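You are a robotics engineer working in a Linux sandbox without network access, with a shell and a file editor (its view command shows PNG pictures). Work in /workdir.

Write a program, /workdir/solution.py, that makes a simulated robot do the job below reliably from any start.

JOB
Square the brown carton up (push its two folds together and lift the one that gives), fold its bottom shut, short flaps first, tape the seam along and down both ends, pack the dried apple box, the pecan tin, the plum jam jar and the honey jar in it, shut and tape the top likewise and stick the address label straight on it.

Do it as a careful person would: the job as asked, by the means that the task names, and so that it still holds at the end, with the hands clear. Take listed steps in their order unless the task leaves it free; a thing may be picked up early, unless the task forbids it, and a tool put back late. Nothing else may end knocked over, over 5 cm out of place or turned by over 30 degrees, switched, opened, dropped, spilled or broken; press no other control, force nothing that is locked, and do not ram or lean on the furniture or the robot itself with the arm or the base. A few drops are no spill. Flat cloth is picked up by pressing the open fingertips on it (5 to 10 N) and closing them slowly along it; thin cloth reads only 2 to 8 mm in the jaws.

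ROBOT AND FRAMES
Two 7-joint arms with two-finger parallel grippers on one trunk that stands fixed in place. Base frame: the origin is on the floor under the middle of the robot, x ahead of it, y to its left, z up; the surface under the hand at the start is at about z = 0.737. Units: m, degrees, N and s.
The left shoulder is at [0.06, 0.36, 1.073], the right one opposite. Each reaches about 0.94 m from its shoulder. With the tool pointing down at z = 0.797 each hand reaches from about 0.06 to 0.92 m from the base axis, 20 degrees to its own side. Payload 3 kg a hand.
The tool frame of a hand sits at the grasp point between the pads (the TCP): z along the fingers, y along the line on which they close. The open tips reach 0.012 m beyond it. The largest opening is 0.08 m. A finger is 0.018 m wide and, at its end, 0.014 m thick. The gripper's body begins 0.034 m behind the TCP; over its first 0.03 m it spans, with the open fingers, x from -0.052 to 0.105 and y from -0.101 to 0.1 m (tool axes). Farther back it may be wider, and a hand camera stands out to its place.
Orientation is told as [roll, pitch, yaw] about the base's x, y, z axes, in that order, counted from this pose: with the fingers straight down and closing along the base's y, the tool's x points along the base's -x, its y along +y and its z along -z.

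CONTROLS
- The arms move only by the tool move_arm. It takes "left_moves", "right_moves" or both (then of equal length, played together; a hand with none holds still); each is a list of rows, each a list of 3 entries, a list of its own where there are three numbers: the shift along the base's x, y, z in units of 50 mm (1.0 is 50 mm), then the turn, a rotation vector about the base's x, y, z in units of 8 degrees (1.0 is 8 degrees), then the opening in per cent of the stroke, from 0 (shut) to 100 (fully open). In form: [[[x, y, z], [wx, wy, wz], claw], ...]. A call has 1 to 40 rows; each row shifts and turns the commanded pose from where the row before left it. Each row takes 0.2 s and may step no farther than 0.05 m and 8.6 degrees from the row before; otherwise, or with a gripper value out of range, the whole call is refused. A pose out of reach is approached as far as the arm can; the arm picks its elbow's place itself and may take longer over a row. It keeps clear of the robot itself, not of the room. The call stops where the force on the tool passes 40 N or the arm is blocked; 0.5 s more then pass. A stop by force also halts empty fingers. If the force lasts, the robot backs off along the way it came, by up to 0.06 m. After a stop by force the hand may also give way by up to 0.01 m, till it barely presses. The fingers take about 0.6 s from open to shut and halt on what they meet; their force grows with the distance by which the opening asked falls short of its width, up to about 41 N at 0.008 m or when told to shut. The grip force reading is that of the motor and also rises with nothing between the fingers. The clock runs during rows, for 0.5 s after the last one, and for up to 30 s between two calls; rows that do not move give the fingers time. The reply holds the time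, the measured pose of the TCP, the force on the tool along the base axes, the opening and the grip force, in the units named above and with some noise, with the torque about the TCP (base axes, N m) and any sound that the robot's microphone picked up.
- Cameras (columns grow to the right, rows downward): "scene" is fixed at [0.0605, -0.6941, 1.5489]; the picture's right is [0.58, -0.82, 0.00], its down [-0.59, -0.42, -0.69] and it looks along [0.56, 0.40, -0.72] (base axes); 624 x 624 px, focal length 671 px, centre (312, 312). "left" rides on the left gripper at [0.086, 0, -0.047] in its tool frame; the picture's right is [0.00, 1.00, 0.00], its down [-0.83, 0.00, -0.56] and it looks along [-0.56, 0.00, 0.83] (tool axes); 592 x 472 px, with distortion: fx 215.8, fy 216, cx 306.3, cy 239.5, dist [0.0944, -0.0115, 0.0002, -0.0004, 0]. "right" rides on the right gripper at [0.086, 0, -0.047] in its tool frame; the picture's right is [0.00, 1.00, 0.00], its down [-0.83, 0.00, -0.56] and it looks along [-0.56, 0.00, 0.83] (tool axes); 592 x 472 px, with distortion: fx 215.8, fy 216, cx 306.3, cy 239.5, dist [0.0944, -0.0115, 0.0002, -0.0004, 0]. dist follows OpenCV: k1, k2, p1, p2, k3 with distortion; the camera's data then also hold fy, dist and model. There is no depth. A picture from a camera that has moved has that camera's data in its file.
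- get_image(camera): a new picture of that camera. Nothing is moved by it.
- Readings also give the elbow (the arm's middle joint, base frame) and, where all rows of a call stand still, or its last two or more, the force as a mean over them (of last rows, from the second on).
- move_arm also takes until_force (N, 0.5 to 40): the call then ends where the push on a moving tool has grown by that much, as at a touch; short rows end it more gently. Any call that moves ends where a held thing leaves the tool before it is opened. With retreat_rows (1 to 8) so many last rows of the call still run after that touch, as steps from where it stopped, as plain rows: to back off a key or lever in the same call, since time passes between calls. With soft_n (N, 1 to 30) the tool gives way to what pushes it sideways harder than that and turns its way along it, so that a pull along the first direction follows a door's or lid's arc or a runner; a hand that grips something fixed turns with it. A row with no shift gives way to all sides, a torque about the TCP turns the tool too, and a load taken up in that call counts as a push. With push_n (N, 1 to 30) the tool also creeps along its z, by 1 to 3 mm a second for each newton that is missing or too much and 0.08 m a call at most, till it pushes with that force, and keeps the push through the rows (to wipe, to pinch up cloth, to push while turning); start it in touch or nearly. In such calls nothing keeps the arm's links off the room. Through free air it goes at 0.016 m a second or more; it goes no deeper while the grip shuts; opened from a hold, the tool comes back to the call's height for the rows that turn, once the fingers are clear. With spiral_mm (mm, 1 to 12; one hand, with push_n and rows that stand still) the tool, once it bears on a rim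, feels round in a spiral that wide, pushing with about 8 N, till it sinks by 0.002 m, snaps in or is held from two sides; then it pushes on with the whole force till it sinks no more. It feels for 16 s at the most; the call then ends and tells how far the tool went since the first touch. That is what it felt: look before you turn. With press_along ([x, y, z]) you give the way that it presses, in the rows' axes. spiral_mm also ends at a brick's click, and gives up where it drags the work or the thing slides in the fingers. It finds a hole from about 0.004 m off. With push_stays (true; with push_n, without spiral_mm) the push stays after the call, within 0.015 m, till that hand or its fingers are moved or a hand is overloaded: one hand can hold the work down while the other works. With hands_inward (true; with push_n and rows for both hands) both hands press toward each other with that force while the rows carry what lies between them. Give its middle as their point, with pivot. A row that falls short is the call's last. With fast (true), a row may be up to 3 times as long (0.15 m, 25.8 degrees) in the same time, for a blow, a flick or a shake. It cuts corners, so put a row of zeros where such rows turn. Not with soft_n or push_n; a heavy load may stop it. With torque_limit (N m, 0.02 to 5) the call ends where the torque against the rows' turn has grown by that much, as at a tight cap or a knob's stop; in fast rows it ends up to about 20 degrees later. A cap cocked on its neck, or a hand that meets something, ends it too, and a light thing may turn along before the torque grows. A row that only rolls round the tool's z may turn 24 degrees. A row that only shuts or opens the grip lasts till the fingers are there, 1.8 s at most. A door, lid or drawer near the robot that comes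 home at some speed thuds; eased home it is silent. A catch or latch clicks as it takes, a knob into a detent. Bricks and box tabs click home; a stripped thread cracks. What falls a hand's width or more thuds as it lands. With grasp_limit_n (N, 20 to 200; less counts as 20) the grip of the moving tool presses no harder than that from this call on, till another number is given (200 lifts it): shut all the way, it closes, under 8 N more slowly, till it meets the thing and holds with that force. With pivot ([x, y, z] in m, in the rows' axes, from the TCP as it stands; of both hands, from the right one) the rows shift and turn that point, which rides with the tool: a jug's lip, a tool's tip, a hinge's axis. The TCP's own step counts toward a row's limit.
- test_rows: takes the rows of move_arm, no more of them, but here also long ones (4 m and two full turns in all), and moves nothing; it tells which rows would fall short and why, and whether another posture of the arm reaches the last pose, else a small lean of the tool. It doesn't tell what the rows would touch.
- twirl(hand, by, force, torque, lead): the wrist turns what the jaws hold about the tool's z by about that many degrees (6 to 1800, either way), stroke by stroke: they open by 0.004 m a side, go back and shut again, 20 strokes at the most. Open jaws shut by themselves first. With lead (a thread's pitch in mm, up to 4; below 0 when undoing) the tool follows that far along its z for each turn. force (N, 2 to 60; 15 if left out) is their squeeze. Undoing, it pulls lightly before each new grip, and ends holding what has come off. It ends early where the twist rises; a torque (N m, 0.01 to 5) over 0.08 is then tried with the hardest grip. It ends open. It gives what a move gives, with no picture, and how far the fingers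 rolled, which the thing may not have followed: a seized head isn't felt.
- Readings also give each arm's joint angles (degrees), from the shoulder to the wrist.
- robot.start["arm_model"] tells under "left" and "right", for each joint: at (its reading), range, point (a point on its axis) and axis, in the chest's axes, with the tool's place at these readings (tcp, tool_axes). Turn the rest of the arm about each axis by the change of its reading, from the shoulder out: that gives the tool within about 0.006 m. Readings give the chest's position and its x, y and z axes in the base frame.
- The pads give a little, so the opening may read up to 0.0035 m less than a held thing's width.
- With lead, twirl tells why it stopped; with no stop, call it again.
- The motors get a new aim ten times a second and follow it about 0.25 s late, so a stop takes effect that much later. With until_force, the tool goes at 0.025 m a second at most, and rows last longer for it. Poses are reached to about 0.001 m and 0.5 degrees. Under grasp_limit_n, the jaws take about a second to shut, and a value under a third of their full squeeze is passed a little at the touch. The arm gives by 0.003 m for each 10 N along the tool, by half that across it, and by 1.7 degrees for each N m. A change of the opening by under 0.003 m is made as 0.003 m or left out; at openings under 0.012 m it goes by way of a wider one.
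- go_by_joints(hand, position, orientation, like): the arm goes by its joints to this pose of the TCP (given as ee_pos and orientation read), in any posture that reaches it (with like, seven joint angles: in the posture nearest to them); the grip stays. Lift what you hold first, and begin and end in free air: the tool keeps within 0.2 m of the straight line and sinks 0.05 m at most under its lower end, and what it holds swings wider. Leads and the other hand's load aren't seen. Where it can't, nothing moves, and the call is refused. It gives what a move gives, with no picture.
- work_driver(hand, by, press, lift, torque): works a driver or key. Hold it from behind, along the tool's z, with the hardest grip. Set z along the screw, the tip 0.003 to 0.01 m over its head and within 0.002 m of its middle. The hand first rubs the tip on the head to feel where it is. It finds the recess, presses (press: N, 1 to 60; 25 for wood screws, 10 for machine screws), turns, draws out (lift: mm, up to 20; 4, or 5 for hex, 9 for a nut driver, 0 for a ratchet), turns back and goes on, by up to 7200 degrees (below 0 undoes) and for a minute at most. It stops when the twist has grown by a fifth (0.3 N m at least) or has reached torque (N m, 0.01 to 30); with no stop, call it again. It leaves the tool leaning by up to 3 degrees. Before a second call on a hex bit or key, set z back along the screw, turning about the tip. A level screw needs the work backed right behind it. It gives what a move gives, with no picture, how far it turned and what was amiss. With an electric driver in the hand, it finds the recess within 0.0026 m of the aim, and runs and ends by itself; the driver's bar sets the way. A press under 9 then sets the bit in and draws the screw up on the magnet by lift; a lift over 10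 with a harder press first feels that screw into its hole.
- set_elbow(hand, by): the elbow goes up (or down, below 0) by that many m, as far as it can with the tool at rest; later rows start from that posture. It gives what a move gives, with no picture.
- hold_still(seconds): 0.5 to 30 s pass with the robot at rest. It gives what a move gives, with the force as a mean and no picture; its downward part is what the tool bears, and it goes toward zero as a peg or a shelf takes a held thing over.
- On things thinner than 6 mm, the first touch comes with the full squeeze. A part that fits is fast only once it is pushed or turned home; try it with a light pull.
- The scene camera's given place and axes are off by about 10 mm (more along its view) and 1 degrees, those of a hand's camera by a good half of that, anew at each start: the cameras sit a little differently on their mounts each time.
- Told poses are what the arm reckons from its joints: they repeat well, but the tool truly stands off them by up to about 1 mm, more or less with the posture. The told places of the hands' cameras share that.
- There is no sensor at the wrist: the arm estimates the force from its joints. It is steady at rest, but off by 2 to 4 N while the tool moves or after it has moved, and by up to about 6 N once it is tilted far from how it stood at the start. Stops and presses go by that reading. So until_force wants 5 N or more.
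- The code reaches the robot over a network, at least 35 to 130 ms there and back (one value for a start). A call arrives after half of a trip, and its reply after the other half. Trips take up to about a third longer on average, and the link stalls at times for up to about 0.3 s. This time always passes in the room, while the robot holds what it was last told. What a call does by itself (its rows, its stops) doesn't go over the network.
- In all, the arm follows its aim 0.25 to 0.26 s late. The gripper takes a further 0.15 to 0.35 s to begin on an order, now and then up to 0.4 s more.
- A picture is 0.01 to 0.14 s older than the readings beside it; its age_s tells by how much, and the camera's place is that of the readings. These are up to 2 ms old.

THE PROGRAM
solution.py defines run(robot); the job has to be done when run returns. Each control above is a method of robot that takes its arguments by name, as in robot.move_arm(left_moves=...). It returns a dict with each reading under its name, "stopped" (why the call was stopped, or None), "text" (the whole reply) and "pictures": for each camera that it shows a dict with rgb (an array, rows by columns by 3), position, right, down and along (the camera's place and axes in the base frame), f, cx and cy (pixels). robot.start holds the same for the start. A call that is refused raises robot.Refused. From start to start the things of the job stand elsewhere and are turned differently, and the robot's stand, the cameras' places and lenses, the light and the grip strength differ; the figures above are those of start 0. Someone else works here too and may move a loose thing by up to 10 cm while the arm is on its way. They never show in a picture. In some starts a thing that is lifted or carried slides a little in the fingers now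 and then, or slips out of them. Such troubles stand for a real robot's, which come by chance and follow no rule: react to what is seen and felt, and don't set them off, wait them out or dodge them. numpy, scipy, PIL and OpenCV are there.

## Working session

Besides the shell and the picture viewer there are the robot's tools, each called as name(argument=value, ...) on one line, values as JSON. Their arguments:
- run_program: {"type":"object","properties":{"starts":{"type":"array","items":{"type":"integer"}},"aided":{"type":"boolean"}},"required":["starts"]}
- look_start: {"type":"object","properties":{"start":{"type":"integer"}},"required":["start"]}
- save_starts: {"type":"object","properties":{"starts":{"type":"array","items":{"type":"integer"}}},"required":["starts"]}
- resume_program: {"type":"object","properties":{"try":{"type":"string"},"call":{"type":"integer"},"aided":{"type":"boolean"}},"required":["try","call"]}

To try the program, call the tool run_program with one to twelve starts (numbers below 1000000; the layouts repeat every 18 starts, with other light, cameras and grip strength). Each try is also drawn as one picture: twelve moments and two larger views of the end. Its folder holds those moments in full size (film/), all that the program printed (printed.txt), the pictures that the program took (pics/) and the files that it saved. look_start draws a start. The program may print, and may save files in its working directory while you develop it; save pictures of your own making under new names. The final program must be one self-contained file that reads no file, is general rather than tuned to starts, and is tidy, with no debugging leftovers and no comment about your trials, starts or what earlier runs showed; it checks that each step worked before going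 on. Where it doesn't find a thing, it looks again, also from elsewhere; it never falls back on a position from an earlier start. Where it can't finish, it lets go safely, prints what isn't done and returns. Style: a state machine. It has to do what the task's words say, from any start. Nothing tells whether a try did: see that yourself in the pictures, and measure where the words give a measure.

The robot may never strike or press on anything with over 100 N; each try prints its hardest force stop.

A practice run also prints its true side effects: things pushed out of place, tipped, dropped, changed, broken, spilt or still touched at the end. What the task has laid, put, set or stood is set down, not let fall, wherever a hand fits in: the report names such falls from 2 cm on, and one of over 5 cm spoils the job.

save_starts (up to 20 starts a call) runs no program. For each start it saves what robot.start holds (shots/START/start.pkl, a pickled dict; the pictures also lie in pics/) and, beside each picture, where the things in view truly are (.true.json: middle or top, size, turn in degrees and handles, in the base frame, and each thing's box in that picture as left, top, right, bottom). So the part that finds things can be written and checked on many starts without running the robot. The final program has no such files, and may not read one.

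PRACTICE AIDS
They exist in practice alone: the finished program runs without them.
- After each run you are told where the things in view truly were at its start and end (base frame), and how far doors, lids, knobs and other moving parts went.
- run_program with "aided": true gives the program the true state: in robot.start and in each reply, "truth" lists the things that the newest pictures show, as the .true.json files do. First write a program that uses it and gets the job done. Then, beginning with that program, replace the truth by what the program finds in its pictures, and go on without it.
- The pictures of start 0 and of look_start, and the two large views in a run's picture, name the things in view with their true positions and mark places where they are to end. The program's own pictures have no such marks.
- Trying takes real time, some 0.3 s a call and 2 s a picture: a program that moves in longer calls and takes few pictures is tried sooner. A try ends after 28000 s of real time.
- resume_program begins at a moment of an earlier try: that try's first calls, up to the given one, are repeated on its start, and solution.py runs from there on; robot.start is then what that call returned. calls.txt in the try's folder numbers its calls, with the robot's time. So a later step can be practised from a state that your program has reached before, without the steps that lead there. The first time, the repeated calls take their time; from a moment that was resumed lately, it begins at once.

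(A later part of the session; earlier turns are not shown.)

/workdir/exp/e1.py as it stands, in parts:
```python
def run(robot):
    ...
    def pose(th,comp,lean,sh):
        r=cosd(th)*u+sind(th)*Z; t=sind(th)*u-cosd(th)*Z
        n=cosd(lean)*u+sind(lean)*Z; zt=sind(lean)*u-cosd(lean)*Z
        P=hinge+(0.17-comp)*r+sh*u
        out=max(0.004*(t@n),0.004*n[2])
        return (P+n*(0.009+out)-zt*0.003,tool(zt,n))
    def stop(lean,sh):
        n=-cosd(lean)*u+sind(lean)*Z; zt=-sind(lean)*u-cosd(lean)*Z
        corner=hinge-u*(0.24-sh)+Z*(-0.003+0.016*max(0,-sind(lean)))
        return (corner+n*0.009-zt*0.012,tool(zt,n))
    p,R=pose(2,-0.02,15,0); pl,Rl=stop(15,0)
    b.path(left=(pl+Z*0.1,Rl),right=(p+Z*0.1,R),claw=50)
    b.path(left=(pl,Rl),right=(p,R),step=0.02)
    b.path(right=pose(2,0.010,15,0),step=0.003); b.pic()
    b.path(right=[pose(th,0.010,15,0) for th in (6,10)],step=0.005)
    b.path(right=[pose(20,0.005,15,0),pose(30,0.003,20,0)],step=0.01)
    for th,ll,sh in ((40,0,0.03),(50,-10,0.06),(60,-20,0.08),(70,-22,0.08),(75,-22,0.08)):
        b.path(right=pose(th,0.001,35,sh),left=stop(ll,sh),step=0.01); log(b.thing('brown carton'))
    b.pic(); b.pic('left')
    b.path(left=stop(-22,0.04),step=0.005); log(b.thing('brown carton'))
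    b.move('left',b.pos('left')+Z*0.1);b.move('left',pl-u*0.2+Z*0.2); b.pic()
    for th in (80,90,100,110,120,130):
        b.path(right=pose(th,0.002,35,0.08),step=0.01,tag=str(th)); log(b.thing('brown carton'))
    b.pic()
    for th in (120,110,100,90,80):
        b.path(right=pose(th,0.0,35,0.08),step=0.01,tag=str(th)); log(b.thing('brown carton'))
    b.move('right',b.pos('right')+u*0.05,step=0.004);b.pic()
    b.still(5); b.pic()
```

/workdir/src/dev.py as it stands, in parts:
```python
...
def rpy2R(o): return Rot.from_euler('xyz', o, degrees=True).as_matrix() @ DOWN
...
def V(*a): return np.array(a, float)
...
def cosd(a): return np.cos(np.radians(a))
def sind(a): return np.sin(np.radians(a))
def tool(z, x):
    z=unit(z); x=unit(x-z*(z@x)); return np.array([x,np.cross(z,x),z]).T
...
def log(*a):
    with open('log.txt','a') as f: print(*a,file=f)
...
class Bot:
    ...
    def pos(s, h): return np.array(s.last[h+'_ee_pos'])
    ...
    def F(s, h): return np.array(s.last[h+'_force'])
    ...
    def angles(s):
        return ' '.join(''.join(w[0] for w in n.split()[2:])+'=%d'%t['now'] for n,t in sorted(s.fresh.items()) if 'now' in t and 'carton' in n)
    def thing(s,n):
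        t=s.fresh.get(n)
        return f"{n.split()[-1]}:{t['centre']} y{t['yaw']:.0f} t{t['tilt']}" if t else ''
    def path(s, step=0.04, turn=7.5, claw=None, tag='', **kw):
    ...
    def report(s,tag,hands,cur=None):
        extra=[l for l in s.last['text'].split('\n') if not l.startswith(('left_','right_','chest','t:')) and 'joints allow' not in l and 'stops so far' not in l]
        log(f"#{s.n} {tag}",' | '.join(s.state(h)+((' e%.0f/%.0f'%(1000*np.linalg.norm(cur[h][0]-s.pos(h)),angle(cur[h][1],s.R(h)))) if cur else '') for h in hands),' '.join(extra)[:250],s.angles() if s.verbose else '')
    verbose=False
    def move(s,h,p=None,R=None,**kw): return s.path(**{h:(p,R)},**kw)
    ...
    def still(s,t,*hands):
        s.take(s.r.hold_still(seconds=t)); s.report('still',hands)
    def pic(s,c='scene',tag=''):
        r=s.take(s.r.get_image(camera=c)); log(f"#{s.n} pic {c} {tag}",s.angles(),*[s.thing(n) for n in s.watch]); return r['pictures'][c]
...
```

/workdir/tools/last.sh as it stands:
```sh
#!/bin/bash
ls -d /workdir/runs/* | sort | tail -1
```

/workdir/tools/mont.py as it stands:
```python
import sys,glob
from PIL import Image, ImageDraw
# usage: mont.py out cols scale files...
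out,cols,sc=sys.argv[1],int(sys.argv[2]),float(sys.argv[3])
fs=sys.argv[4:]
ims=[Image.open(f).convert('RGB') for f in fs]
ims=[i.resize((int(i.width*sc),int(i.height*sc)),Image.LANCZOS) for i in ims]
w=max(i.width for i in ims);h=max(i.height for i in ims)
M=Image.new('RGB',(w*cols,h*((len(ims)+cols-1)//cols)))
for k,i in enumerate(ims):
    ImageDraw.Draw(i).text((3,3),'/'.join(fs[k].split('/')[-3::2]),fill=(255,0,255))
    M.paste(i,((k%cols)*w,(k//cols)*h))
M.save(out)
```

```bash
cd /workdir; D=$(tools/last.sh); sed -E 's/ [a-z]{2}f=0//g' $D/log.txt | cut -c1-300; F=($(ls $D/pics/*scene.png)); python3 tools/mont.py view/a.png 3 0.7 ${F[2]} ${F[4]} ${F[6]}
```

```text
#1  L 652,-88,852 o-0,15,-100 F0.6,0.6,0.9 w40.0 e1/0 | R 572,-525,853 o0,15,80 F0.8,0.2,-0.5 w40.0 e1/0  bw=178 lw=2 rw=2
#2  L 650,-88,752 o0,15,-100 F-0.4,-0.3,1.3 w40.0 e1/0 | R 571,-524,753 o0,16,80 F-1.9,-0.3,0.3 w40.0 e1/1  bw=178 lw=2 rw=2
#3  R 576,-500,753 o0,15,79 F-4.7,-13.2,1.5 w40.0 e5/0  bw=178 lw=2 rw=2
#4 pic scene  bw=178 lw=2 carton:[0.631, -0.208, 0.74] y-100 t0
#5  R 575,-496,773 o0,15,79 F-0.9,-17.5,-2.4 w40.0 e4/0  bw=178 lw=2
#6  R 579,-485,832 o0,20,79 F-4.1,-27.4,3.7 w40.0 e5/1  bw=178 lw=2
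#7  L 655,-81,752 o0,12,-100 F1.0,0.2,1.6 w40.0 e34/12 | R 579,-484,839 o0,24,79 F-0.3,-1.6,-2.4 w40.0 e22/11 stopped in row 3 (left hand): the force on the tool passed its limit at 40 N (the readings are from after the stop); the commanded pose is now the measured one bw=178 lw=2
carton:[0.632, -0.209, 0.739] y-100 t0
#8  L 642,-142,752 o-0,-10,-100 F-0.1,-0.4,3.1 w40.0 e1/0 | R 575,-505,879 o0,35,80 F-0.3,1.4,-2.6 w40.0 e3/0  bw=178 lw=2
carton:[0.617, -0.27, 0.739] y-100 t0
#9  L 639,-155,752 o0,-18,-100 F-1.5,-0.4,1.5 w40.0 e5/2 | R 575,-499,894 o0,35,80 F-0.2,-2.2,0.4 w40.0 e3/0 stopped in row 2 (left hand): the force on the tool passed its limit at 40 N (the readings are from after the stop); the commanded pose is now the measured one bw=178 lw=2
carton:[0.613, -0.285, 0.739] y-100 t0
#10  L 639,-159,753 o0,-22,-100 F0.0,0.9,2.0 w40.0 e2/0 | R 581,-472,909 o0,35,80 F1.1,-1.6,-2.2 w40.0 e0/0  bw=178 lw=2
carton:[0.613, -0.288, 0.739] y-100 t0
#11  L 638,-159,753 o0,-22,-100 F-0.4,3.7,6.0 w39.8 e1/0 | R 583,-458,914 o0,35,80 F0.4,-0.8,-2.4 w40.0 e1/0  bw=178 lw=2
carton:[0.612, -0.288, 0.739] y-99 t0
#12 pic scene  bw=178 lw=2 rw=2 carton:[0.612, -0.288, 0.739] y-99 t0
#13 pic left  bw=178 lw=2 rw=2 carton:[0.612, -0.288, 0.739] y-99 t0
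#14  L 642,-124,753 o0,-22,-101 F-1.6,-7.5,6.8 w39.8 e5/1  bw=178 lw=2 rw=2
carton:[0.612, -0.288, 0.739] y-99 t0
#15  L 643,-120,850 o-0,-22,-100 F-0.9,-0.7,-0.3 w40.0 e5/1  bw=178 lw=2 rw=2
#16  L 687,109,952 o-0,-22,-101 F-1.6,-1.5,0.3 w40.0 e1/0  bw=178 rw=2
#17 pic scene  bw=178 rw=2 carton:[0.612, -0.288, 0.739] y-99 t0
#18 80 R 586,-445,916 o0,35,80 F-1.2,-1.1,-0.6 w40.0 e0/0  bw=178 rw=2
carton:[0.612, -0.288, 0.739] y-99 t0
#19 90 R 591,-416,919 o0,35,80 F-1.3,-2.5,-3.7 w40.0 e0/0  bw=178 lw=2 rw=2
carton:[0.612, -0.288, 0.739] y-99 t0
#20 100 R 596,-387,916 o-0,35,80 F-1.5,-1.2,-3.4 w40.0 e1/0  bw=178 lw=2 rw=2
carton:[0.612, -0.288, 0.739] y-99 t0
#21 110 R 602,-360,908 o-0,35,79 F1.5,-1.9,-1.6 w40.0 e1/1  bw=178 lw=2 rw=2
carton:[0.612, -0.288, 0.739] y-99 t0
#22 120 R 606,-334,896 o0,35,80 F-2.1,-0.5,0.2 w40.0 e0/0  bw=178 lw=2
carton:[0.612, -0.288, 0.739] y-99 t0
#23 130 R 609,-310,879 o0,35,80 F-0.2,-2.1,-1.5 w40.0 e1/0  bw=178 lw=2
carton:[0.612, -0.288, 0.739] y-99 t0
#24 pic scene  bw=178 lw=2 carton:[0.612, -0.288, 0.739] y-99 t0
#25 120 R 606,-334,899 o0,35,80 F0.8,3.7,-3.5 w40.0 e1/0  bw=178 lw=2
carton:[0.612, -0.288, 0.739] y-99 t0
#26 110 R 601,-359,910 o0,35,79 F0.3,1.3,-1.9 w40.0 e1/0  bw=178 lw=2 rw=2
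carton:[0.612, -0.288, 0.739] y-99 t0
#27 100 R 596,-387,918 o-0,35,80 F0.3,0.5,-2.3 w40.0 e1/0  bw=178 lw=2 rw=2
carton:[0.612, -0.288, 0.739] y-99 t0
#28 90 R 592,-417,920 o0,35,80 F0.4,2.6,-0.9 w40.0 e1/0  bw=178 lw=2 rw=2
carton:[0.612, -0.288, 0.739] y-99 t0
#29 80 R 586,-445,918 o-0,35,79 F-1.5,0.5,-1.6 w40.0 e0/0  bw=178 rw=2
carton:[0.612, -0.288, 0.739] y-99 t0
#30  R 577,-494,918 o-0,35,79 F0.2,1.1,-1.4 w40.0 e1/0  bw=178 rw=2
#31 pic scene  bw=178 rw=2 carton:[0.612, -0.288, 0.739] y-99 t0
#32 still   bw=178 rw=2
#33 pic scene  bw=178 rw=2 carton:[0.612, -0.288, 0.739] y-99 t0
```

```bash
cd /workdir
cat > exp/e2.py <<'E'
def run(robot):
    b=Bot(robot)
    yaw=-100.3; u=V(cosd(yaw),sind(yaw),0); f=np.cross(Z,u)
    def edge(P,out,lean):
        n=cosd(lean)*out+sind(lean)*Z; zt=sind(lean)*out-cosd(lean)*Z
        return (P+n*0.009-zt*0.012,tool(zt,n if out@u<0 or lean>0 else -n))
    first=True
    for ll,lh,rl,rh,lift in ((-8,3.5,15,4,0.0),(-8,3.5,15,4,1.0),(-3,2,15,4,1.0),(0,3.5,15,4,1.0),(-8,5,15,4,1.0),(-3,3.5,15,9,1.0),(-3,3.5,15,4,2.0)):
        o=V(*b.T['brown carton']['centre']); o[2]=0.7372
        if first: o0=o.copy()
        A=o0-u*0.135+Z*lh/1000; B=o0+u*0.275+Z*rh/1000
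        if first:
            b.path(left=edge(A+Z*0.1,-u,ll),right=edge(B+u*0.02+Z*0.1,u,rl),claw=50); first=False
        b.path(left=edge(A,-u,ll),right=edge(B+u*0.02,u,rl),step=0.02); b.path(left=edge(A,-u,ll))
        b.path(right=edge(B,u,rl),step=0.004); b.pic('left')
        out=[]
        for k in range(1,9):
            b.path(right=edge(B-u*0.002*k+Z*0.002*k*lift,u,rl))
            a=b.T['brown carton left wall']['now']; out.append('%.0fN:%d(t%d)'%(b.F('right')@u,a,b.T['brown carton']['tilt']))
            if b.F('right')@u>28: break
        log('RES',ll,lh,rl,rh,lift,*out)
        b.path(right=edge(B+u*0.005,u,rl),step=0.004)
        b.path(left=edge(A-u*0.004,-u,ll))
E
cat src/dev.py exp/e2.py > solution.py
```

```text
(no output)
```

run_program(starts=[0], aided=true)

```text
start 0: the program ran to its end; ended at 89 s after 98 calls; force stops 0; side effects: pp carton is still touched; pp carton back is still touched; pp carton left is still touched; picture: runs/009_start0/film.png
truly, at the start (base frame, m): brown carton middle [0.626, -0.223, 0.739], turned -100.0 degrees; dried apple box middle [0.572, 0.027, 0.754], turned -103.0 degrees; brown carton inside top [0.582, -0.215, 0.826], turned -100.0 degrees; pecan tin middle [0.679, 0.162, 0.752], turned -87.0 degrees; plum jam jar middle [0.661, 0.063, 0.766], turned 106.0 degrees; honey jar middle [0.492, 0.071, 0.766], turned 81.0 degrees; address label middle [0.788, 0.063, 0.812], turned -72.0 degrees; brown carton back wall middle [0.596, -0.39, 0.749], turned to 178.0 degrees (shut 90.0, open 0.0); brown carton back bottom flap middle [0.503, -0.374, 0.749], turned to 0.0 degrees (shut 90.0, open 0.0); brown carton right wall middle [0.59, -0.425, 0.742], turned to 2.0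 degrees (shut 90.0, open 0.0); brown carton right bottom flap middle [0.501, -0.409, 0.742], turned to -0.0 degrees (shut 90.0, open 0.0); brown carton back top flap middle [0.688, -0.407, 0.749], turned to 0.0 degrees (shut 90.0, open 0.0); brown carton front bottom flap middle [0.533, -0.207, 0.739], turned to 0.0 degrees (shut 90.0, open 0.0); brown carton left wall middle [0.632, -0.189, 0.746], turned to 2.0 degrees (shut 90.0, open 0.0); brown carton right top flap middle [0.678, -0.441, 0.742], turned to -0.0 degrees (shut 90.0, open 0.0); brown carton left bottom flap middle [0.543, -0.173, 0.746], turned to 0.0 degrees (shut 90.0, open 0.0)
truly, at the end (base frame, m): brown carton middle [0.626, -0.203, 0.739], turned -100.0 degrees; dried apple box middle [0.572, 0.027, 0.754], turned -103.0 degrees; brown carton inside top [0.582, -0.195, 0.826], turned -100.0 degrees; honey jar middle [0.492, 0.071, 0.766], turned 81.0 degrees; brown carton right wall middle [0.59, -0.405, 0.742], turned to 2.0 degrees (shut 90.0, open 0.0); brown carton left wall middle [0.632, -0.169, 0.746], turned to 2.0 degrees (shut 90.0, open 0.0); red tape gun middle [0.584, -0.607, 0.766], turned -16.0 degrees; brown carton right top flap middle [0.678, -0.421, 0.742], turned to -0.0 degrees (shut 90.0, open 0.0); brown carton back wall middle [0.596, -0.37, 0.749], turned to 178.0 degrees (shut 90.0, open 0.0); brown carton left top flap middle [0.721, -0.185, 0.746], turned to 0.0 degrees (shut 90.0, open 0.0); brown carton right bottom flap middle [0.501, -0.389, 0.742], turned to 0.1 degrees (shut 90.0, open 0.0); brown carton left bottom flap middle [0.544, -0.153, 0.746], turned to 0.0 degrees (shut 90.0, open 0.0); brown carton back top flap middle [0.688, -0.387, 0.749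], turned to 0.0 degrees (shut 90.0, open 0.0); brown carton front top flap middle [0.719, -0.22, 0.739], turned to 0.1 degrees (shut 90.0, open 0.0); brown carton back bottom flap middle [0.504, -0.354, 0.749], turned to 0.0 degrees (shut 90.0, open 0.0); brown carton front bottom flap middle [0.534, -0.186, 0.739], turned to 0.1 degrees (shut 90.0, open 0.0)
truly, parts that move: brown carton back wall turns from 90 (shut) to 0 (open) degrees: 178 at the start, 167.2 to 178 on the way, 178 at the end; brown carton back bottom flap turns from 90 (shut) to 0 (open) degrees: 0 at the start, 0 to 0 on the way, 0 at the end; brown carton right wall turns from 90 (shut) to 0 (open) degrees: 2 at the start, 2 to 12.8 on the way, 2 at the end; brown carton right bottom flap turns from 90 (shut) to 0 (open) degrees: -0 at the start, -0 to 0.1 on the way, 0.1 at the end; brown carton back top flap turns from 90 (shut) to 0 (open) degrees: 0 at the start, 0 to 0 on the way, 0 at the end; brown carton front bottom flap turns from 90 (shut) to 0 (open) degrees: 0 at the start, 0 to 0.1 on the way, 0.1 at the end; brown carton left wall turns from 90 (shut) to 0 (open) degrees: 2 at the start, 2 to 12.8 on the way, 2 at the end; brown carton right top flap turns from 90 (shut) to 0 (open) degrees: -0 at the start, -0 to -0 on the way, -0 at the end
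```

```bash
cd /workdir; D=$(tools/last.sh); grep -E "RES|stopped" $D/log.txt | cut -c1-300
```

```text
RES -8 3.5 15 4 0.0 5N:2(t0) 6N:2(t1) 11N:2(t0) 14N:2(t0) 17N:2(t0) 22N:2(t0) 25N:2(t0) 26N:2(t0)
RES -8 3.5 15 4 1.0 5N:2(t0) 9N:2(t1) 10N:2(t1) 13N:2(t1) 17N:5(t0) 23N:6(t0) 24N:6(t0) 30N:7(t0)
RES -3 2 15 4 1.0 7N:2(t0) 10N:2(t1) 11N:2(t1) 16N:2(t1) 19N:5(t0) 24N:6(t0) 28N:6(t0)
RES 0 3.5 15 4 1.0 7N:2(t0) 12N:2(t0) 12N:2(t1) 16N:2(t1) 19N:5(t0) 23N:5(t0) 26N:6(t0) 31N:7(t0)
RES -8 5 15 4 1.0 4N:2(t0) 7N:2(t0) 13N:2(t1) 17N:2(t1) 18N:2(t1) 22N:2(t2) 24N:6(t0) 28N:7(t0)
RES -3 3.5 15 9 1.0 5N:2(t0) 8N:2(t1) 9N:2(t1) 13N:2(t1) 17N:2(t1) 20N:6(t0) 23N:6(t0) 23N:7(t0)
RES -3 3.5 15 4 2.0 7N:2(t0) 9N:2(t1) 11N:2(t2) 15N:2(t2) 18N:8(t0) 20N:10(t0) 23N:11(t0) 25N:12(t0)
```

```bash
cd /workdir
python3 - <<'E'
s=open('exp/e1.py').read()
s=s.replace("stop(15,0)","stop(-3,0)").replace("Z*(-0.003+0.016","Z*(-0.002+0.016")
s=s.replace("((40,0,0.03),(50,-10,0.06),(60,-20,0.08),(70,-22,0.08),(75,-22,0.08))","((40,-5,0.03),(50,-10,0.06),(60,-17,0.08),(70,-17,0.08),(75,-17,0.08))").replace("stop(-22,0.04)","stop(-17,0.04)")
s=s.replace("pose(2,0.010,15,0)","pose(2,0.011,15,0)").replace("[pose(th,0.010,15,0) for th in (6,10)]","[pose(6,0.013,15,0),pose(10,0.015,15,0)]").replace("pose(20,0.005,15,0),pose(30,0.003,20,0)","pose(20,0.005,15,0),pose(30,0.002,20,0)")
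s=s.replace("; log(b.thing('brown carton'))","")
open('exp/e1.py','w').write(s)
s=open('src/dev.py').read()
s=s.replace("s.angles() if s.verbose else '')","*([s.angles()]+[s.thing(n) for n in s.watch] if s.verbose else []))")
s=s.replace("if 'now' in t and 'carton' in n)","if 'now' in t and 'carton' in n and abs(t['now'])>=1 and 'back wall' not in n)")
open('src/dev.py','w').write(s)
E
cat src/dev.py exp/e1.py > solution.py
```

```text
(no output)
```

run_program(starts=[0], aided=true)

```text
start 0: the program ran to its end; ended at 45 s after 33 calls; force stops 0; side effects: none; picture: runs/010_start0/film.png
truly, at the start (base frame, m): brown carton middle [0.626, -0.223, 0.739], turned -100.0 degrees; dried apple box middle [0.572, 0.027, 0.754], turned -103.0 degrees; brown carton inside top [0.582, -0.215, 0.826], turned -100.0 degrees; pecan tin middle [0.679, 0.162, 0.752], turned -87.0 degrees; plum jam jar middle [0.661, 0.063, 0.766], turned 106.0 degrees; honey jar middle [0.492, 0.071, 0.766], turned 81.0 degrees; address label middle [0.788, 0.063, 0.812], turned -72.0 degrees; brown carton back wall middle [0.596, -0.39, 0.749], turned to 178.0 degrees (shut 90.0, open 0.0); brown carton back bottom flap middle [0.503, -0.374, 0.749], turned to 0.0 degrees (shut 90.0, open 0.0); brown carton right wall middle [0.59, -0.425, 0.742], turned to 2.0 degrees (shut 90.0, open 0.0); brown carton right bottom flap middle [0.501, -0.409, 0.742], turned to -0.0 degrees (shut 90.0, open 0.0); brown carton back top flap middle [0.688, -0.407, 0.749], turned to 0.0 degrees (shut 90.0, open 0.0); brown carton front bottom flap middle [0.533, -0.207, 0.739], turned to 0.0 degrees (shut 90.0, open 0.0); brown carton left wall middle [0.632, -0.189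, 0.746], turned to 2.0 degrees (shut 90.0, open 0.0); brown carton right top flap middle [0.678, -0.441, 0.742], turned to -0.0 degrees (shut 90.0, open 0.0); brown carton left bottom flap middle [0.543, -0.173, 0.746], turned to 0.0 degrees (shut 90.0, open 0.0)
truly, at the end (base frame, m): brown carton middle [0.628, -0.206, 0.739], turned -101.0 degrees; dried apple box middle [0.572, 0.027, 0.754], turned -103.0 degrees; brown carton inside top [0.584, -0.198, 0.826], turned -101.0 degrees; pecan tin middle [0.679, 0.162, 0.752], turned -87.0 degrees; plum jam jar middle [0.661, 0.063, 0.766], turned 106.0 degrees; honey jar middle [0.492, 0.071, 0.766], turned 81.0 degrees; brown carton right wall middle [0.592, -0.401, 0.776], turned to 25.9 degrees (shut 90.0, open 0.0); brown carton back wall middle [0.6, -0.357, 0.817], turned to 154.1 degrees (shut 90.0, open 0.0); brown carton right top flap middle [0.681, -0.417, 0.776], turned to -0.0 degrees (shut 90.0, open 0.0); brown carton right bottom flap middle [0.504, -0.384, 0.776], turned to -0.0 degrees (shut 90.0, open 0.0); red tape gun middle [0.584, -0.607, 0.766], turned -16.0 degrees; brown carton back top flap middle [0.693, -0.374, 0.817], turned to 0.0 degrees (shut 90.0, open 0.0); brown carton back bottom flap middle [0.508, -0.34, 0.817], turned to 0.0 degrees (shut 90.0, open 0.0); label feeder middle [0.812, 0.071, 0.775], turned -72.0 degrees; brown carton left wall middle [0.636, -0.163, 0.78], turned to 25.9 degrees (shut 90.0, open 0.0); leaflet middle [0.899, -0.431, 0.87], turned -90.0 degrees
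truly, parts that move: brown carton back wall turns from 90 (shut) to 0 (open) degrees: 178 at the start, 87.3 to 178 on the way, 154.1 at the end; brown carton back bottom flap turns from 90 (shut) to 0 (open) degrees: 0 at the start, 0 to 0 on the way, 0 at the end; brown carton right wall turns from 90 (shut) to 0 (open) degrees: 2 at the start, 2 to 92.7 on the way, 25.9 at the end; brown carton right bottom flap turns from 90 (shut) to 0 (open) degrees: -0 at the start, -0 to -0 on the way, -0 at the end; brown carton back top flap turns from 90 (shut) to 0 (open) degrees: 0 at the start, 0 to 0 on the way, 0 at the end; brown carton front bottom flap turns from 90 (shut) to 0 (open) degrees: 0 at the start, 0 to 0.2 on the way, 0.2 at the end; brown carton left wall turns from 90 (shut) to 0 (open) degrees: 2 at the start, 2 to 77.8 on the way, 25.9 at the end; brown carton right top flap turns from 90 (shut) to 0 (open) degrees: -0 at the start, -0 to -0 on the way, -0 at the end
```

```bash
cd /workdir; D=$(tools/last.sh); cut -c1-200 $D/log.txt; F=($(ls $D/pics/*scene.png)); python3 tools/mont.py view/a.png 3 0.7 ${F[2]} ${F[4]} ${F[6]}
```

```text
#1  L 651,-84,852 o-0,-3,-101 F0.2,0.2,0.4 w40.0 e0/0 | R 571,-524,854 o0,15,80 F1.5,0.5,-0.7 w40.0 e1/0  lw=2 rw=2 carton:[0.626, -0.223, 0.739] y-100 t0
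#2  L 652,-84,752 o0,-3,-100 F-0.5,-0.4,1.0 w40.0 e1/0 | R 571,-525,753 o-0,15,80 F-1.6,-0.4,0.0 w40.0 e0/0  lw=2 rw=2 carton:[0.626, -0.223, 0.739] y-100 t0
#3  R 576,-499,752 o0,15,80 F-2.8,-12.1,-1.2 w40.0 e5/0  lw=2 rw=2 carton:[0.63, -0.206, 0.74] y-100 t0
#4 pic scene  lw=2 rw=2 carton:[0.63, -0.206, 0.74] y-100 t0
#5  R 576,-492,772 o0,15,80 F-1.3,-18.7,-2.7 w40.0 e5/0  lw=8 rw=8 carton:[0.63, -0.202, 0.739] y-101 t0
#6  R 581,-477,833 o-0,20,80 F-2.7,-11.2,0.6 w40.0 e5/0  lw=30 rw=30 carton:[0.629, -0.206, 0.739] y-100 t0
#7  L 646,-113,752 o-0,-5,-100 F1.0,10.6,-0.4 w40.0 e0/0 | R 576,-493,859 o0,35,80 F-0.5,-10.6,1.3 w40.0 e1/0  lw=40 rw=40 carton:[0.622, -0.241, 0.74] y-100 t0
#8  L 641,-141,752 o0,-10,-100 F2.9,9.6,-1.2 w40.0 e0/0 | R 576,-502,880 o-0,35,80 F-2.6,-7.6,4.1 w40.0 e1/0  lw=50 rw=50 carton:[0.617, -0.27, 0.74] y-100 t1
#9  L 638,-161,752 o0,-17,-100 F2.2,11.1,-0.5 w40.0 e1/0 | R 577,-498,897 o0,35,80 F-1.2,-8.4,7.4 w40.0 e1/0  lw=61 rw=61 carton:[0.613, -0.291, 0.741] y-100 t1
#10  L 638,-160,753 o0,-18,-100 F3.0,10.6,-0.4 w40.0 e1/1 | R 580,-473,910 o-0,35,80 F-0.4,-10.0,6.7 w40.0 e1/0  lw=71 rw=71 carton:[0.613, -0.292, 0.742] y-100 t1
#11  L 639,-157,753 o-0,-18,-100 F3.8,18.1,-0.7 w40.0 e3/1 | R 583,-460,915 o0,35,80 F-3.8,-13.1,12.6 w40.0 e2/0  lw=77 rw=77 carton:[0.613, -0.297, 0.741] y-100 t1
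#12 pic scene  lw=77 rw=77 carton:[0.613, -0.297, 0.741] y-100 t1
#13 pic left  lw=77 rw=77 carton:[0.613, -0.297, 0.741] y-100 t1
#14  L 639,-128,754 o0,-16,-101 F-0.2,-0.7,-0.6 w40.0 e9/1  lw=77 rw=77 carton:[0.611, -0.296, 0.739] y-100 t0
#15  L 640,-128,852 o0,-16,-100 F-0.9,-1.0,0.1 w40.0 e2/0  lw=77 rw=77 carton:[0.611, -0.296, 0.739] y-100 t0
#16  L 686,113,952 o0,-16,-101 F-0.6,0.9,-1.8 w40.0 e1/0  rw=77 carton:[0.611, -0.296, 0.739] y-100 t0
#17 pic scene  rw=77 carton:[0.611, -0.296, 0.739] y-100 t0
#18 80 R 586,-444,918 o0,35,80 F-1.7,-7.0,19.0 w39.8 e2/0  rw=81 carton:[0.612, -0.296, 0.739] y-100 t0
#19 90 R 591,-413,920 o0,35,80 F1.3,-2.7,5.0 w40.0 e3/0  rw=92 carton:[0.612, -0.295, 0.739] y-100 t0
#20 100 R 594,-390,906 o-0,35,79 F-2.3,-3.3,-2.2 w40.0 e10/0  lw=25 rw=25 carton:[0.628, -0.206, 0.739] y-101 t0
#21 110 R 601,-361,909 o-0,35,80 F-0.3,-1.4,-2.0 w40.0 e1/0  lw=25 rw=25 carton:[0.628, -0.206, 0.739] y-101 t0
#22 120 R 606,-334,896 o-0,35,80 F-1.2,-1.6,-0.4 w40.0 e1/0  lw=25 rw=25 carton:[0.628, -0.206, 0.739] y-101 t0
#23 130 R 610,-310,879 o0,35,80 F-0.5,-4.1,0.0 w40.0 e1/0  lw=25 rw=25 carton:[0.628, -0.206, 0.739] y-101 t0
#24 pic scene  lw=25 rw=25 carton:[0.628, -0.206, 0.739] y-101 t0
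#25 120 R 606,-334,898 o-0,35,80 F1.2,0.9,-2.5 w40.0 e1/0  lw=25 rw=25 carton:[0.628, -0.206, 0.739] y-101 t0
#26 110 R 601,-359,910 o-0,35,80 F-0.5,0.2,-2.0 w40.0 e1/0  lw=25 rw=25 carton:[0.628, -0.206, 0.739] y-101 t0
#27 100 R 596,-387,918 o-0,35,80 F-1.0,-1.0,-0.9 w40.0 e0/0  lw=25 rw=25 carton:[0.628, -0.206, 0.739] y-101 t0
#28 90 R 591,-416,920 o0,35,80 F-0.5,3.0,-1.3 w40.0 e0/0  lw=25 rw=25 carton:[0.628, -0.206, 0.739] y-101 t0
#29 80 R 586,-445,918 o-0,35,80 F-1.2,0.8,-3.7 w40.0 e0/0  rw=25 carton:[0.628, -0.206, 0.739] y-101 t0
#30  R 576,-494,918 o-0,35,80 F-0.4,1.1,-0.9 w40.0 e1/0  lw=25 rw=25 carton:[0.628, -0.206, 0.739] y-101 t0
#31 pic scene  lw=25 rw=25 carton:[0.628, -0.206, 0.739] y-101 t0
#32 still   lw=25 rw=25 carton:[0.628, -0.206, 0.739] y-101 t0
#33 pic scene  lw=25 rw=25 carton:[0.628, -0.206, 0.739] y-101 t0
```

```bash
cd /workdir; cat > exp/e3.py <<'E'
def run(robot):
    b=Bot(robot); b.verbose=True
    yaw=-100.3; u=V(cosd(yaw),sind(yaw),0); f=np.cross(Z,u)
    o=V(0.626,-0.223,0.737)
    hinge=o+u*(0.12-0.012)+Z*0.004
    def pose(th,comp,lean,sh):
        r=cosd(th)*u+sind(th)*Z; t=sind(th)*u-cosd(th)*Z
        n=cosd(lean)*u+sind(lean)*Z; zt=sind(lean)*u-cosd(lean)*Z
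        P=hinge+(0.17-comp)*r+sh*u
        out=max(0.004*(t@n),0.004*n[2])
        return (P+n*(0.009+out)-zt*0.003,tool(zt,n))
    for k in range(6):
        b.still(10,'right'); log(b.last['right_mean force'])
    for th in (70,60,50,40,30,20):
        b.path(right=pose(th,-0.003,20,0.08),step=0.01,tag=str(th))
    b.move('right',b.pos('right')+Z*0.1)
    b.pic()
    for k in range(3):
        b.still(10,'right')
E
cat src/dev.py exp/e3.py > solution.py
```

```text
(no output)
```

resume_program(try="010_start0", call=17, aided=true)

```text
start 0: the program ran to its end; ended at 126 s after 17 calls; force stops 0; side effects: none; picture: runs/011_start0/film.png
truly, at the start (base frame, m): brown carton middle [0.626, -0.223, 0.739], turned -100.0 degrees; dried apple box middle [0.572, 0.027, 0.754], turned -103.0 degrees; brown carton inside top [0.582, -0.215, 0.826], turned -100.0 degrees; pecan tin middle [0.679, 0.162, 0.752], turned -87.0 degrees; plum jam jar middle [0.661, 0.063, 0.766], turned 106.0 degrees; honey jar middle [0.492, 0.071, 0.766], turned 81.0 degrees; address label middle [0.788, 0.063, 0.812], turned -72.0 degrees; brown carton back wall middle [0.596, -0.39, 0.749], turned to 178.0 degrees (shut 90.0, open 0.0); brown carton back bottom flap middle [0.503, -0.374, 0.749], turned to 0.0 degrees (shut 90.0, open 0.0); brown carton right wall middle [0.59, -0.425, 0.742], turned to 2.0 degrees (shut 90.0, open 0.0); brown carton right bottom flap middle [0.501, -0.409, 0.742], turned to -0.0 degrees (shut 90.0, open 0.0); brown carton back top flap middle [0.688, -0.407, 0.749], turned to 0.0 degrees (shut 90.0, open 0.0); brown carton front bottom flap middle [0.533, -0.207, 0.739], turned to 0.0 degrees (shut 90.0, open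 0.0); brown carton left wall middle [0.632, -0.189, 0.746], turned to 2.0 degrees (shut 90.0, open 0.0); brown carton right top flap middle [0.678, -0.441, 0.742], turned to -0.0 degrees (shut 90.0, open 0.0); brown carton left bottom flap middle [0.543, -0.173, 0.746], turned to 0.0 degrees (shut 90.0, open 0.0)
truly, at the end (base frame, m): brown carton middle [0.622, -0.24, 0.739], turned -100.0 degrees; dried apple box middle [0.572, 0.027, 0.754], turned -103.0 degrees; brown carton inside top [0.578, -0.233, 0.826], turned -100.0 degrees; pecan tin middle [0.679, 0.162, 0.752], turned -87.0 degrees; plum jam jar middle [0.661, 0.063, 0.766], turned 106.0 degrees; honey jar middle [0.492, 0.071, 0.766], turned 81.0 degrees; address label middle [0.788, 0.063, 0.812], turned -72.0 degrees; red tape gun middle [0.584, -0.607, 0.766], turned -16.0 degrees; brown carton right wall middle [0.587, -0.435, 0.775], turned to 24.8 degrees (shut 90.0, open 0.0); brown carton back wall middle [0.595, -0.392, 0.814], turned to 155.2 degrees (shut 90.0, open 0.0); brown carton right bottom flap middle [0.499, -0.419, 0.775], turned to -0.0 degrees (shut 90.0, open 0.0); brown carton right top flap middle [0.676, -0.451, 0.775], turned to -0.0 degrees (shut 90.0, open 0.0); label feeder middle [0.812, 0.071, 0.775], turned -72.0 degrees; brown carton back bottom flap middle [0.503, -0.376, 0.814], turned to 0.0 degrees (shut 90.0, open 0.0); brown carton back top flap middle [0.688, -0.409, 0.814], turned to 0.0 degrees (shut 90.0, open 0.0); brown carton left wall middle [0.63, -0.197, 0.778], turned to 24.8 degrees (shut 90.0, open 0.0)
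truly, parts that move: brown carton back wall turns from 90 (shut) to 0 (open) degrees: 178 at the start, 102.2 to 178 on the way, 155.2 at the end; brown carton back bottom flap turns from 90 (shut) to 0 (open) degrees: 0 at the start, 0 to 0 on the way, 0 at the end; brown carton right wall turns from 90 (shut) to 0 (open) degrees: 2 at the start, 2 to 77.8 on the way, 24.8 at the end; brown carton right bottom flap turns from 90 (shut) to 0 (open) degrees: -0 at the start, -0 to -0 on the way, -0 at the end; brown carton back top flap turns from 90 (shut) to 0 (open) degrees: 0 at the start, 0 to 0 on the way, 0 at the end; brown carton front bottom flap turns from 90 (shut) to 0 (open) degrees: 0 at the start, 0 to 0.2 on the way, 0.2 at the end; brown carton left wall turns from 90 (shut) to 0 (open) degrees: 2 at the start, 2 to 77.8 on the way, 24.8 at the end; brown carton right top flap turns from 90 (shut) to 0 (open) degrees: -0 at the start, -0 to -0 on the way, -0 at the end
```

```bash
cd /workdir; D=$(tools/last.sh); cut -c1-200 $D/log.txt
```

```text
#1 still R 584,-456,915 o0,35,80 F0.6,-6.2,13.3 w39.8  rw=77 carton:[0.612, -0.295, 0.739] y-100 t0
[1.02, -6.12, 13.43]
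#2 still R 584,-456,915 o0,35,80 F0.5,-5.9,12.5 w39.8  rw=77 carton:[0.612, -0.294, 0.739] y-100 t0
[0.55, -5.98, 12.91]
#3 still R 583,-456,915 o0,35,80 F0.4,-5.9,12.0 w39.8  rw=76 carton:[0.612, -0.293, 0.739] y-100 t0
[0.4, -5.91, 12.28]
#4 still R 583,-456,913 o0,35,80 F1.1,-5.1,7.2 w40.0  rw=76 carton:[0.612, -0.292, 0.739] y-100 t0
[0.61, -5.71, 10.43]
#5 still R 583,-456,912 o0,35,80 F1.0,-4.4,5.6 w40.0  rw=76 carton:[0.612, -0.291, 0.739] y-100 t0
[0.96, -4.75, 6.3]
#6 still R 583,-456,912 o0,35,80 F0.8,-4.2,5.1 w40.0  rw=76 carton:[0.613, -0.291, 0.739] y-100 t0
[0.83, -4.31, 5.24]
#7 70 R 580,-476,908 o-0,20,80 F-0.3,-0.8,-0.5 w40.0 e3/0  rw=24 carton:[0.622, -0.24, 0.739] y-100 t0
#8 60 R 575,-503,897 o0,20,80 F0.3,0.9,-1.1 w40.0 e0/0  rw=24 carton:[0.622, -0.24, 0.739] y-100 t0
#9 50 R 571,-526,880 o-0,20,80 F-1.2,-1.1,-1.2 w40.0 e1/0  rw=24 carton:[0.622, -0.24, 0.739] y-100 t0
#10 40 R 567,-547,859 o0,20,80 F-1.4,-0.4,0.3 w40.0 e1/0  rw=24 carton:[0.622, -0.24, 0.739] y-100 t0
#11 30 R 564,-564,833 o0,20,80 F-0.4,1.1,-1.9 w40.0 e1/0  rw=24 carton:[0.622, -0.24, 0.739] y-100 t0
#12 20 R 562,-576,807 o0,20,80 F-1.4,0.0,0.6 w40.0 e1/1  rw=24 carton:[0.622, -0.24, 0.739] y-100 t0
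#13  R 562,-576,907 o0,20,80 F-0.8,-0.2,-2.8 w40.0 e0/0  lw=24 rw=24 carton:[0.622, -0.24, 0.739] y-100 t0
#14 pic scene  lw=24 rw=24 carton:[0.622, -0.24, 0.739] y-100 t0
#15 still R 562,-576,907 o0,20,80 F-0.9,0.2,-2.7 w40.0  lw=24 rw=24 carton:[0.622, -0.24, 0.739] y-100 t0
#16 still R 562,-576,907 o0,20,80 F-1.0,0.1,-2.6 w40.0  lw=24 rw=24 carton:[0.622, -0.24, 0.739] y-100 t0
#17 still R 562,-576,907 o0,20,80 F-1.1,0.1,-2.7 w40.0  lw=24 rw=24 carton:[0.622, -0.24, 0.739] y-100 t0
```

```bash
cd /workdir; cat > exp/e3.py <<'E'
def run(robot):
    b=Bot(robot); b.verbose=True
    yaw=-100.3; u=V(cosd(yaw),sind(yaw),0); f=np.cross(Z,u)
    o=V(0.626,-0.223,0.737)
    hinge=o+u*(0.12-0.012)+Z*0.004
    def pose(th,comp,lean,sh):
        r=cosd(th)*u+sind(th)*Z; t=sind(th)*u-cosd(th)*Z
        n=cosd(lean)*u+sind(lean)*Z; zt=sind(lean)*u-cosd(lean)*Z
        P=hinge+(0.17-comp)*r+sh*u
        out=max(0.004*(t@n),0.004*n[2])
        return (P+n*(0.009+out)-zt*0.003,tool(zt,n))
    b.pic()
    for th in (70,65,60,55,50,45,40,35,30,25,20):
        b.path(right=pose(th,-0.008 if th<70 else -0.004,25,0.08),step=0.004,tag=str(th))
    b.move('right',b.pos('right')+u*0.02)
    b.move('right',b.pos('right')+Z*0.1)
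    b.pic()
E
cat src/dev.py exp/e3.py > solution.py
```

```text
(no output)
```

resume_program(try="010_start0", call=13, aided=true)

```text
start 0: the program ran to its end; ended at 35 s after 15 calls; force stops 0; side effects: none; picture: runs/012_start0/film.png
truly, at the start (base frame, m): brown carton middle [0.626, -0.223, 0.739], turned -100.0 degrees; dried apple box middle [0.572, 0.027, 0.754], turned -103.0 degrees; brown carton inside top [0.582, -0.215, 0.826], turned -100.0 degrees; pecan tin middle [0.679, 0.162, 0.752], turned -87.0 degrees; plum jam jar middle [0.661, 0.063, 0.766], turned 106.0 degrees; honey jar middle [0.492, 0.071, 0.766], turned 81.0 degrees; address label middle [0.788, 0.063, 0.812], turned -72.0 degrees; brown carton back wall middle [0.596, -0.39, 0.749], turned to 178.0 degrees (shut 90.0, open 0.0); brown carton back bottom flap middle [0.503, -0.374, 0.749], turned to 0.0 degrees (shut 90.0, open 0.0); brown carton right wall middle [0.59, -0.425, 0.742], turned to 2.0 degrees (shut 90.0, open 0.0); brown carton right bottom flap middle [0.501, -0.409, 0.742], turned to -0.0 degrees (shut 90.0, open 0.0); brown carton back top flap middle [0.688, -0.407, 0.749], turned to 0.0 degrees (shut 90.0, open 0.0); brown carton front bottom flap middle [0.533, -0.207, 0.739], turned to 0.0 degrees (shut 90.0, open 0.0); brown carton left wall middle [0.632, -0.189, 0.746], turned to 2.0 degrees (shut 90.0, open 0.0); brown carton right top flap middle [0.678, -0.441, 0.742], turned to -0.0 degrees (shut 90.0, open 0.0); brown carton left bottom flap middle [0.543, -0.173, 0.746], turned to 0.0 degrees (shut 90.0, open 0.0)
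truly, at the end (base frame, m): brown carton middle [0.611, -0.296, 0.739], turned -100.0 degrees; dried apple box middle [0.572, 0.027, 0.754], turned -103.0 degrees; brown carton inside top [0.567, -0.288, 0.826], turned -100.0 degrees; brown carton left wall middle [0.618, -0.255, 0.775], turned to 22.4 degrees (shut 90.0, open 0.0); brown carton left bottom flap middle [0.53, -0.239, 0.775], turned to -0.0 degrees (shut 90.0, open 0.0); brown carton left top flap middle [0.707, -0.271, 0.775], turned to 0.0 degrees (shut 90.0, open 0.0); red tape gun middle [0.584, -0.607, 0.766], turned -16.0 degrees; brown carton front bottom flap middle [0.519, -0.279, 0.739], turned to 0.2 degrees (shut 90.0, open 0.0); brown carton front top flap middle [0.703, -0.313, 0.739], turned to 0.0 degrees (shut 90.0, open 0.0); brown carton right wall middle [0.575, -0.492, 0.772], turned to 22.4 degrees (shut 90.0, open 0.0); brown carton back wall middle [0.583, -0.451, 0.808], turned to 157.6 degrees (shut 90.0, open 0.0); brown carton right top flap middle [0.664, -0.508, 0.772], turned to 0.0 degrees (shut 90.0, open 0.0); brown carton right bottom flap middle [0.487, -0.476, 0.771], turned to 0.0 degrees (shut 90.0, open 0.0); brown carton back top flap middle [0.675, -0.467, 0.808], turned to 0.0 degrees (shut 90.0, open 0.0); brown carton back bottom flap middle [0.491, -0.434, 0.808], turned to 0.0 degrees (shut 90.0, open 0.0); leaflet middle [0.899, -0.431, 0.87], turned -90.0 degrees
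truly, parts that move: brown carton back wall turns from 90 (shut) to 0 (open) degrees: 178 at the start, 102.7 to 178 on the way, 157.6 at the end; brown carton back bottom flap turns from 90 (shut) to 0 (open) degrees: 0 at the start, 0 to 0 on the way, 0 at the end; brown carton right wall turns from 90 (shut) to 0 (open) degrees: 2 at the start, 2 to 77.4 on the way, 22.4 at the end; brown carton right bottom flap turns from 90 (shut) to 0 (open) degrees: -0 at the start, -0 to -0 on the way, 0 at the end; brown carton back top flap turns from 90 (shut) to 0 (open) degrees: 0 at the start, 0 to 0 on the way, 0 at the end; brown carton front bottom flap turns from 90 (shut) to 0 (open) degrees: 0 at the start, 0 to 0.2 on the way, 0.2 at the end; brown carton left wall turns from 90 (shut) to 0 (open) degrees: 2 at the start, 2 to 77.4 on the way, 22.4 at the end; brown carton right top flap turns from 90 (shut) to 0 (open) degrees: -0 at the start, -0 to -0 on the way, 0 at the end
```

```bash
cd /workdir; D=$(tools/last.sh); cut -c1-200 $D/log.txt
```

```text
#1 pic scene  lw=77 rw=77 carton:[0.613, -0.297, 0.741] y-100 t1
#2 70 R 580,-474,910 o-0,25,80 F1.2,-6.1,8.9 w39.8 e2/0  lw=73 rw=73 carton:[0.612, -0.297, 0.741] y-100 t1
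#3 65 R 577,-488,906 o-0,25,80 F-1.1,0.5,-1.6 w40.0 e5/0  lw=67 rw=67 carton:[0.611, -0.297, 0.739] y-100 t0
#4 60 R 576,-504,904 o-0,25,80 F-1.5,-0.3,-0.7 w40.0 e1/0  lw=58 rw=58 carton:[0.611, -0.297, 0.739] y-100 t0
#5 55 R 573,-517,894 o-0,25,80 F-1.2,-1.1,0.6 w40.0 e0/0  lw=53 rw=53 carton:[0.611, -0.296, 0.739] y-100 t0
#6 50 R 570,-529,884 o0,25,80 F-0.9,-0.3,1.7 w40.0 e1/1  lw=48 rw=48 carton:[0.611, -0.296, 0.739] y-101 t0
#7 45 R 569,-540,874 o0,25,80 F-0.5,1.4,0.1 w40.0 e1/1  lw=22 rw=22 carton:[0.611, -0.296, 0.739] y-100 t0
#8 40 R 567,-551,862 o0,25,80 F-0.2,0.2,-1.0 w40.0 e1/0  lw=22 rw=22 carton:[0.611, -0.296, 0.739] y-100 t0
#9 35 R 565,-559,850 o-0,25,79 F-0.4,-0.2,-1.1 w40.0 e0/0  lw=22 rw=22 carton:[0.611, -0.296, 0.739] y-100 t0
#10 30 R 563,-568,838 o0,25,80 F1.7,0.9,-0.9 w40.0 e1/0  lw=22 rw=22 carton:[0.611, -0.296, 0.739] y-100 t0
#11 25 R 562,-575,823 o0,25,80 F0.2,2.4,-2.6 w40.0 e1/0  lw=22 rw=22 carton:[0.611, -0.296, 0.739] y-100 t0
#12 20 R 561,-581,809 o0,25,79 F0.1,0.8,-0.7 w40.0 e0/0  lw=22 rw=22 carton:[0.611, -0.296, 0.739] y-100 t0
#13  R 558,-600,809 o0,25,79 F-0.6,0.4,-0.9 w40.0 e1/0  lw=22 rw=22 carton:[0.611, -0.296, 0.739] y-100 t0
#14  R 557,-600,908 o0,25,80 F0.1,1.3,-1.8 w40.0 e1/0  lw=22 rw=22 carton:[0.611, -0.296, 0.739] y-100 t0
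#15 pic scene  lw=22 rw=22 carton:[0.611, -0.296, 0.739] y-100 t0
```

```bash
cd /workdir
cat > exp/e3.py <<'E'
def run(robot):
    b=Bot(robot); b.verbose=True
    yaw=-100.3; u=V(cosd(yaw),sind(yaw),0); f=np.cross(Z,u)
    o=V(0.611,-0.296,0.737)
    R=tool(-Z*cosd(15)+u*sind(15),-u)
    def top(th,comp):
        return (o-u*0.085+0.17*(cosd(th)*u+sind(th)*Z)+Z*(0.008+0.014-comp),R)
    b.path(left=top(77,-0.06))
    b.path(left=top(77,-0.005),step=0.02)
    b.path(left=top(77,0.004),step=0.003)
    b.move('right',b.pos('right')+u*0.03+Z*0.02,step=0.01)
    b.move('right',o+u*0.15-f*0.2+Z*0.25,rpy2R([0,0,20]))
    b.pic('right')
    th0=77
    for mx in (130,150,165,175):
        b.path(left=[top(th,0.004*(th<115)) for th in np.linspace(th0+3,mx,12)],step=0.015,tag=str(mx))
        b.still(2,'left')
        for a in (130,120,110,100,90):
            if a<mx: b.path(left=[top(a+5,-0.002),top(a,-0.003)],step=0.015,tag=str(a))
        b.path(left=top(90,-0.03))
        b.pic('right')
        th0=b.T['brown carton right wall']['now']; o=V(*b.T['brown carton']['centre']); o[2]=0.737
        if th0<62: break
        b.path(left=top(th0,-0.01))
        b.path(left=top(th0,0.004),step=0.003)
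    b.still(20); b.pic()
E
cat src/dev.py exp/e3.py | sed 's/for mx in (130,150,165,175)/for mx in (160,175)/' > solution.py
```

```text
(no output)
```

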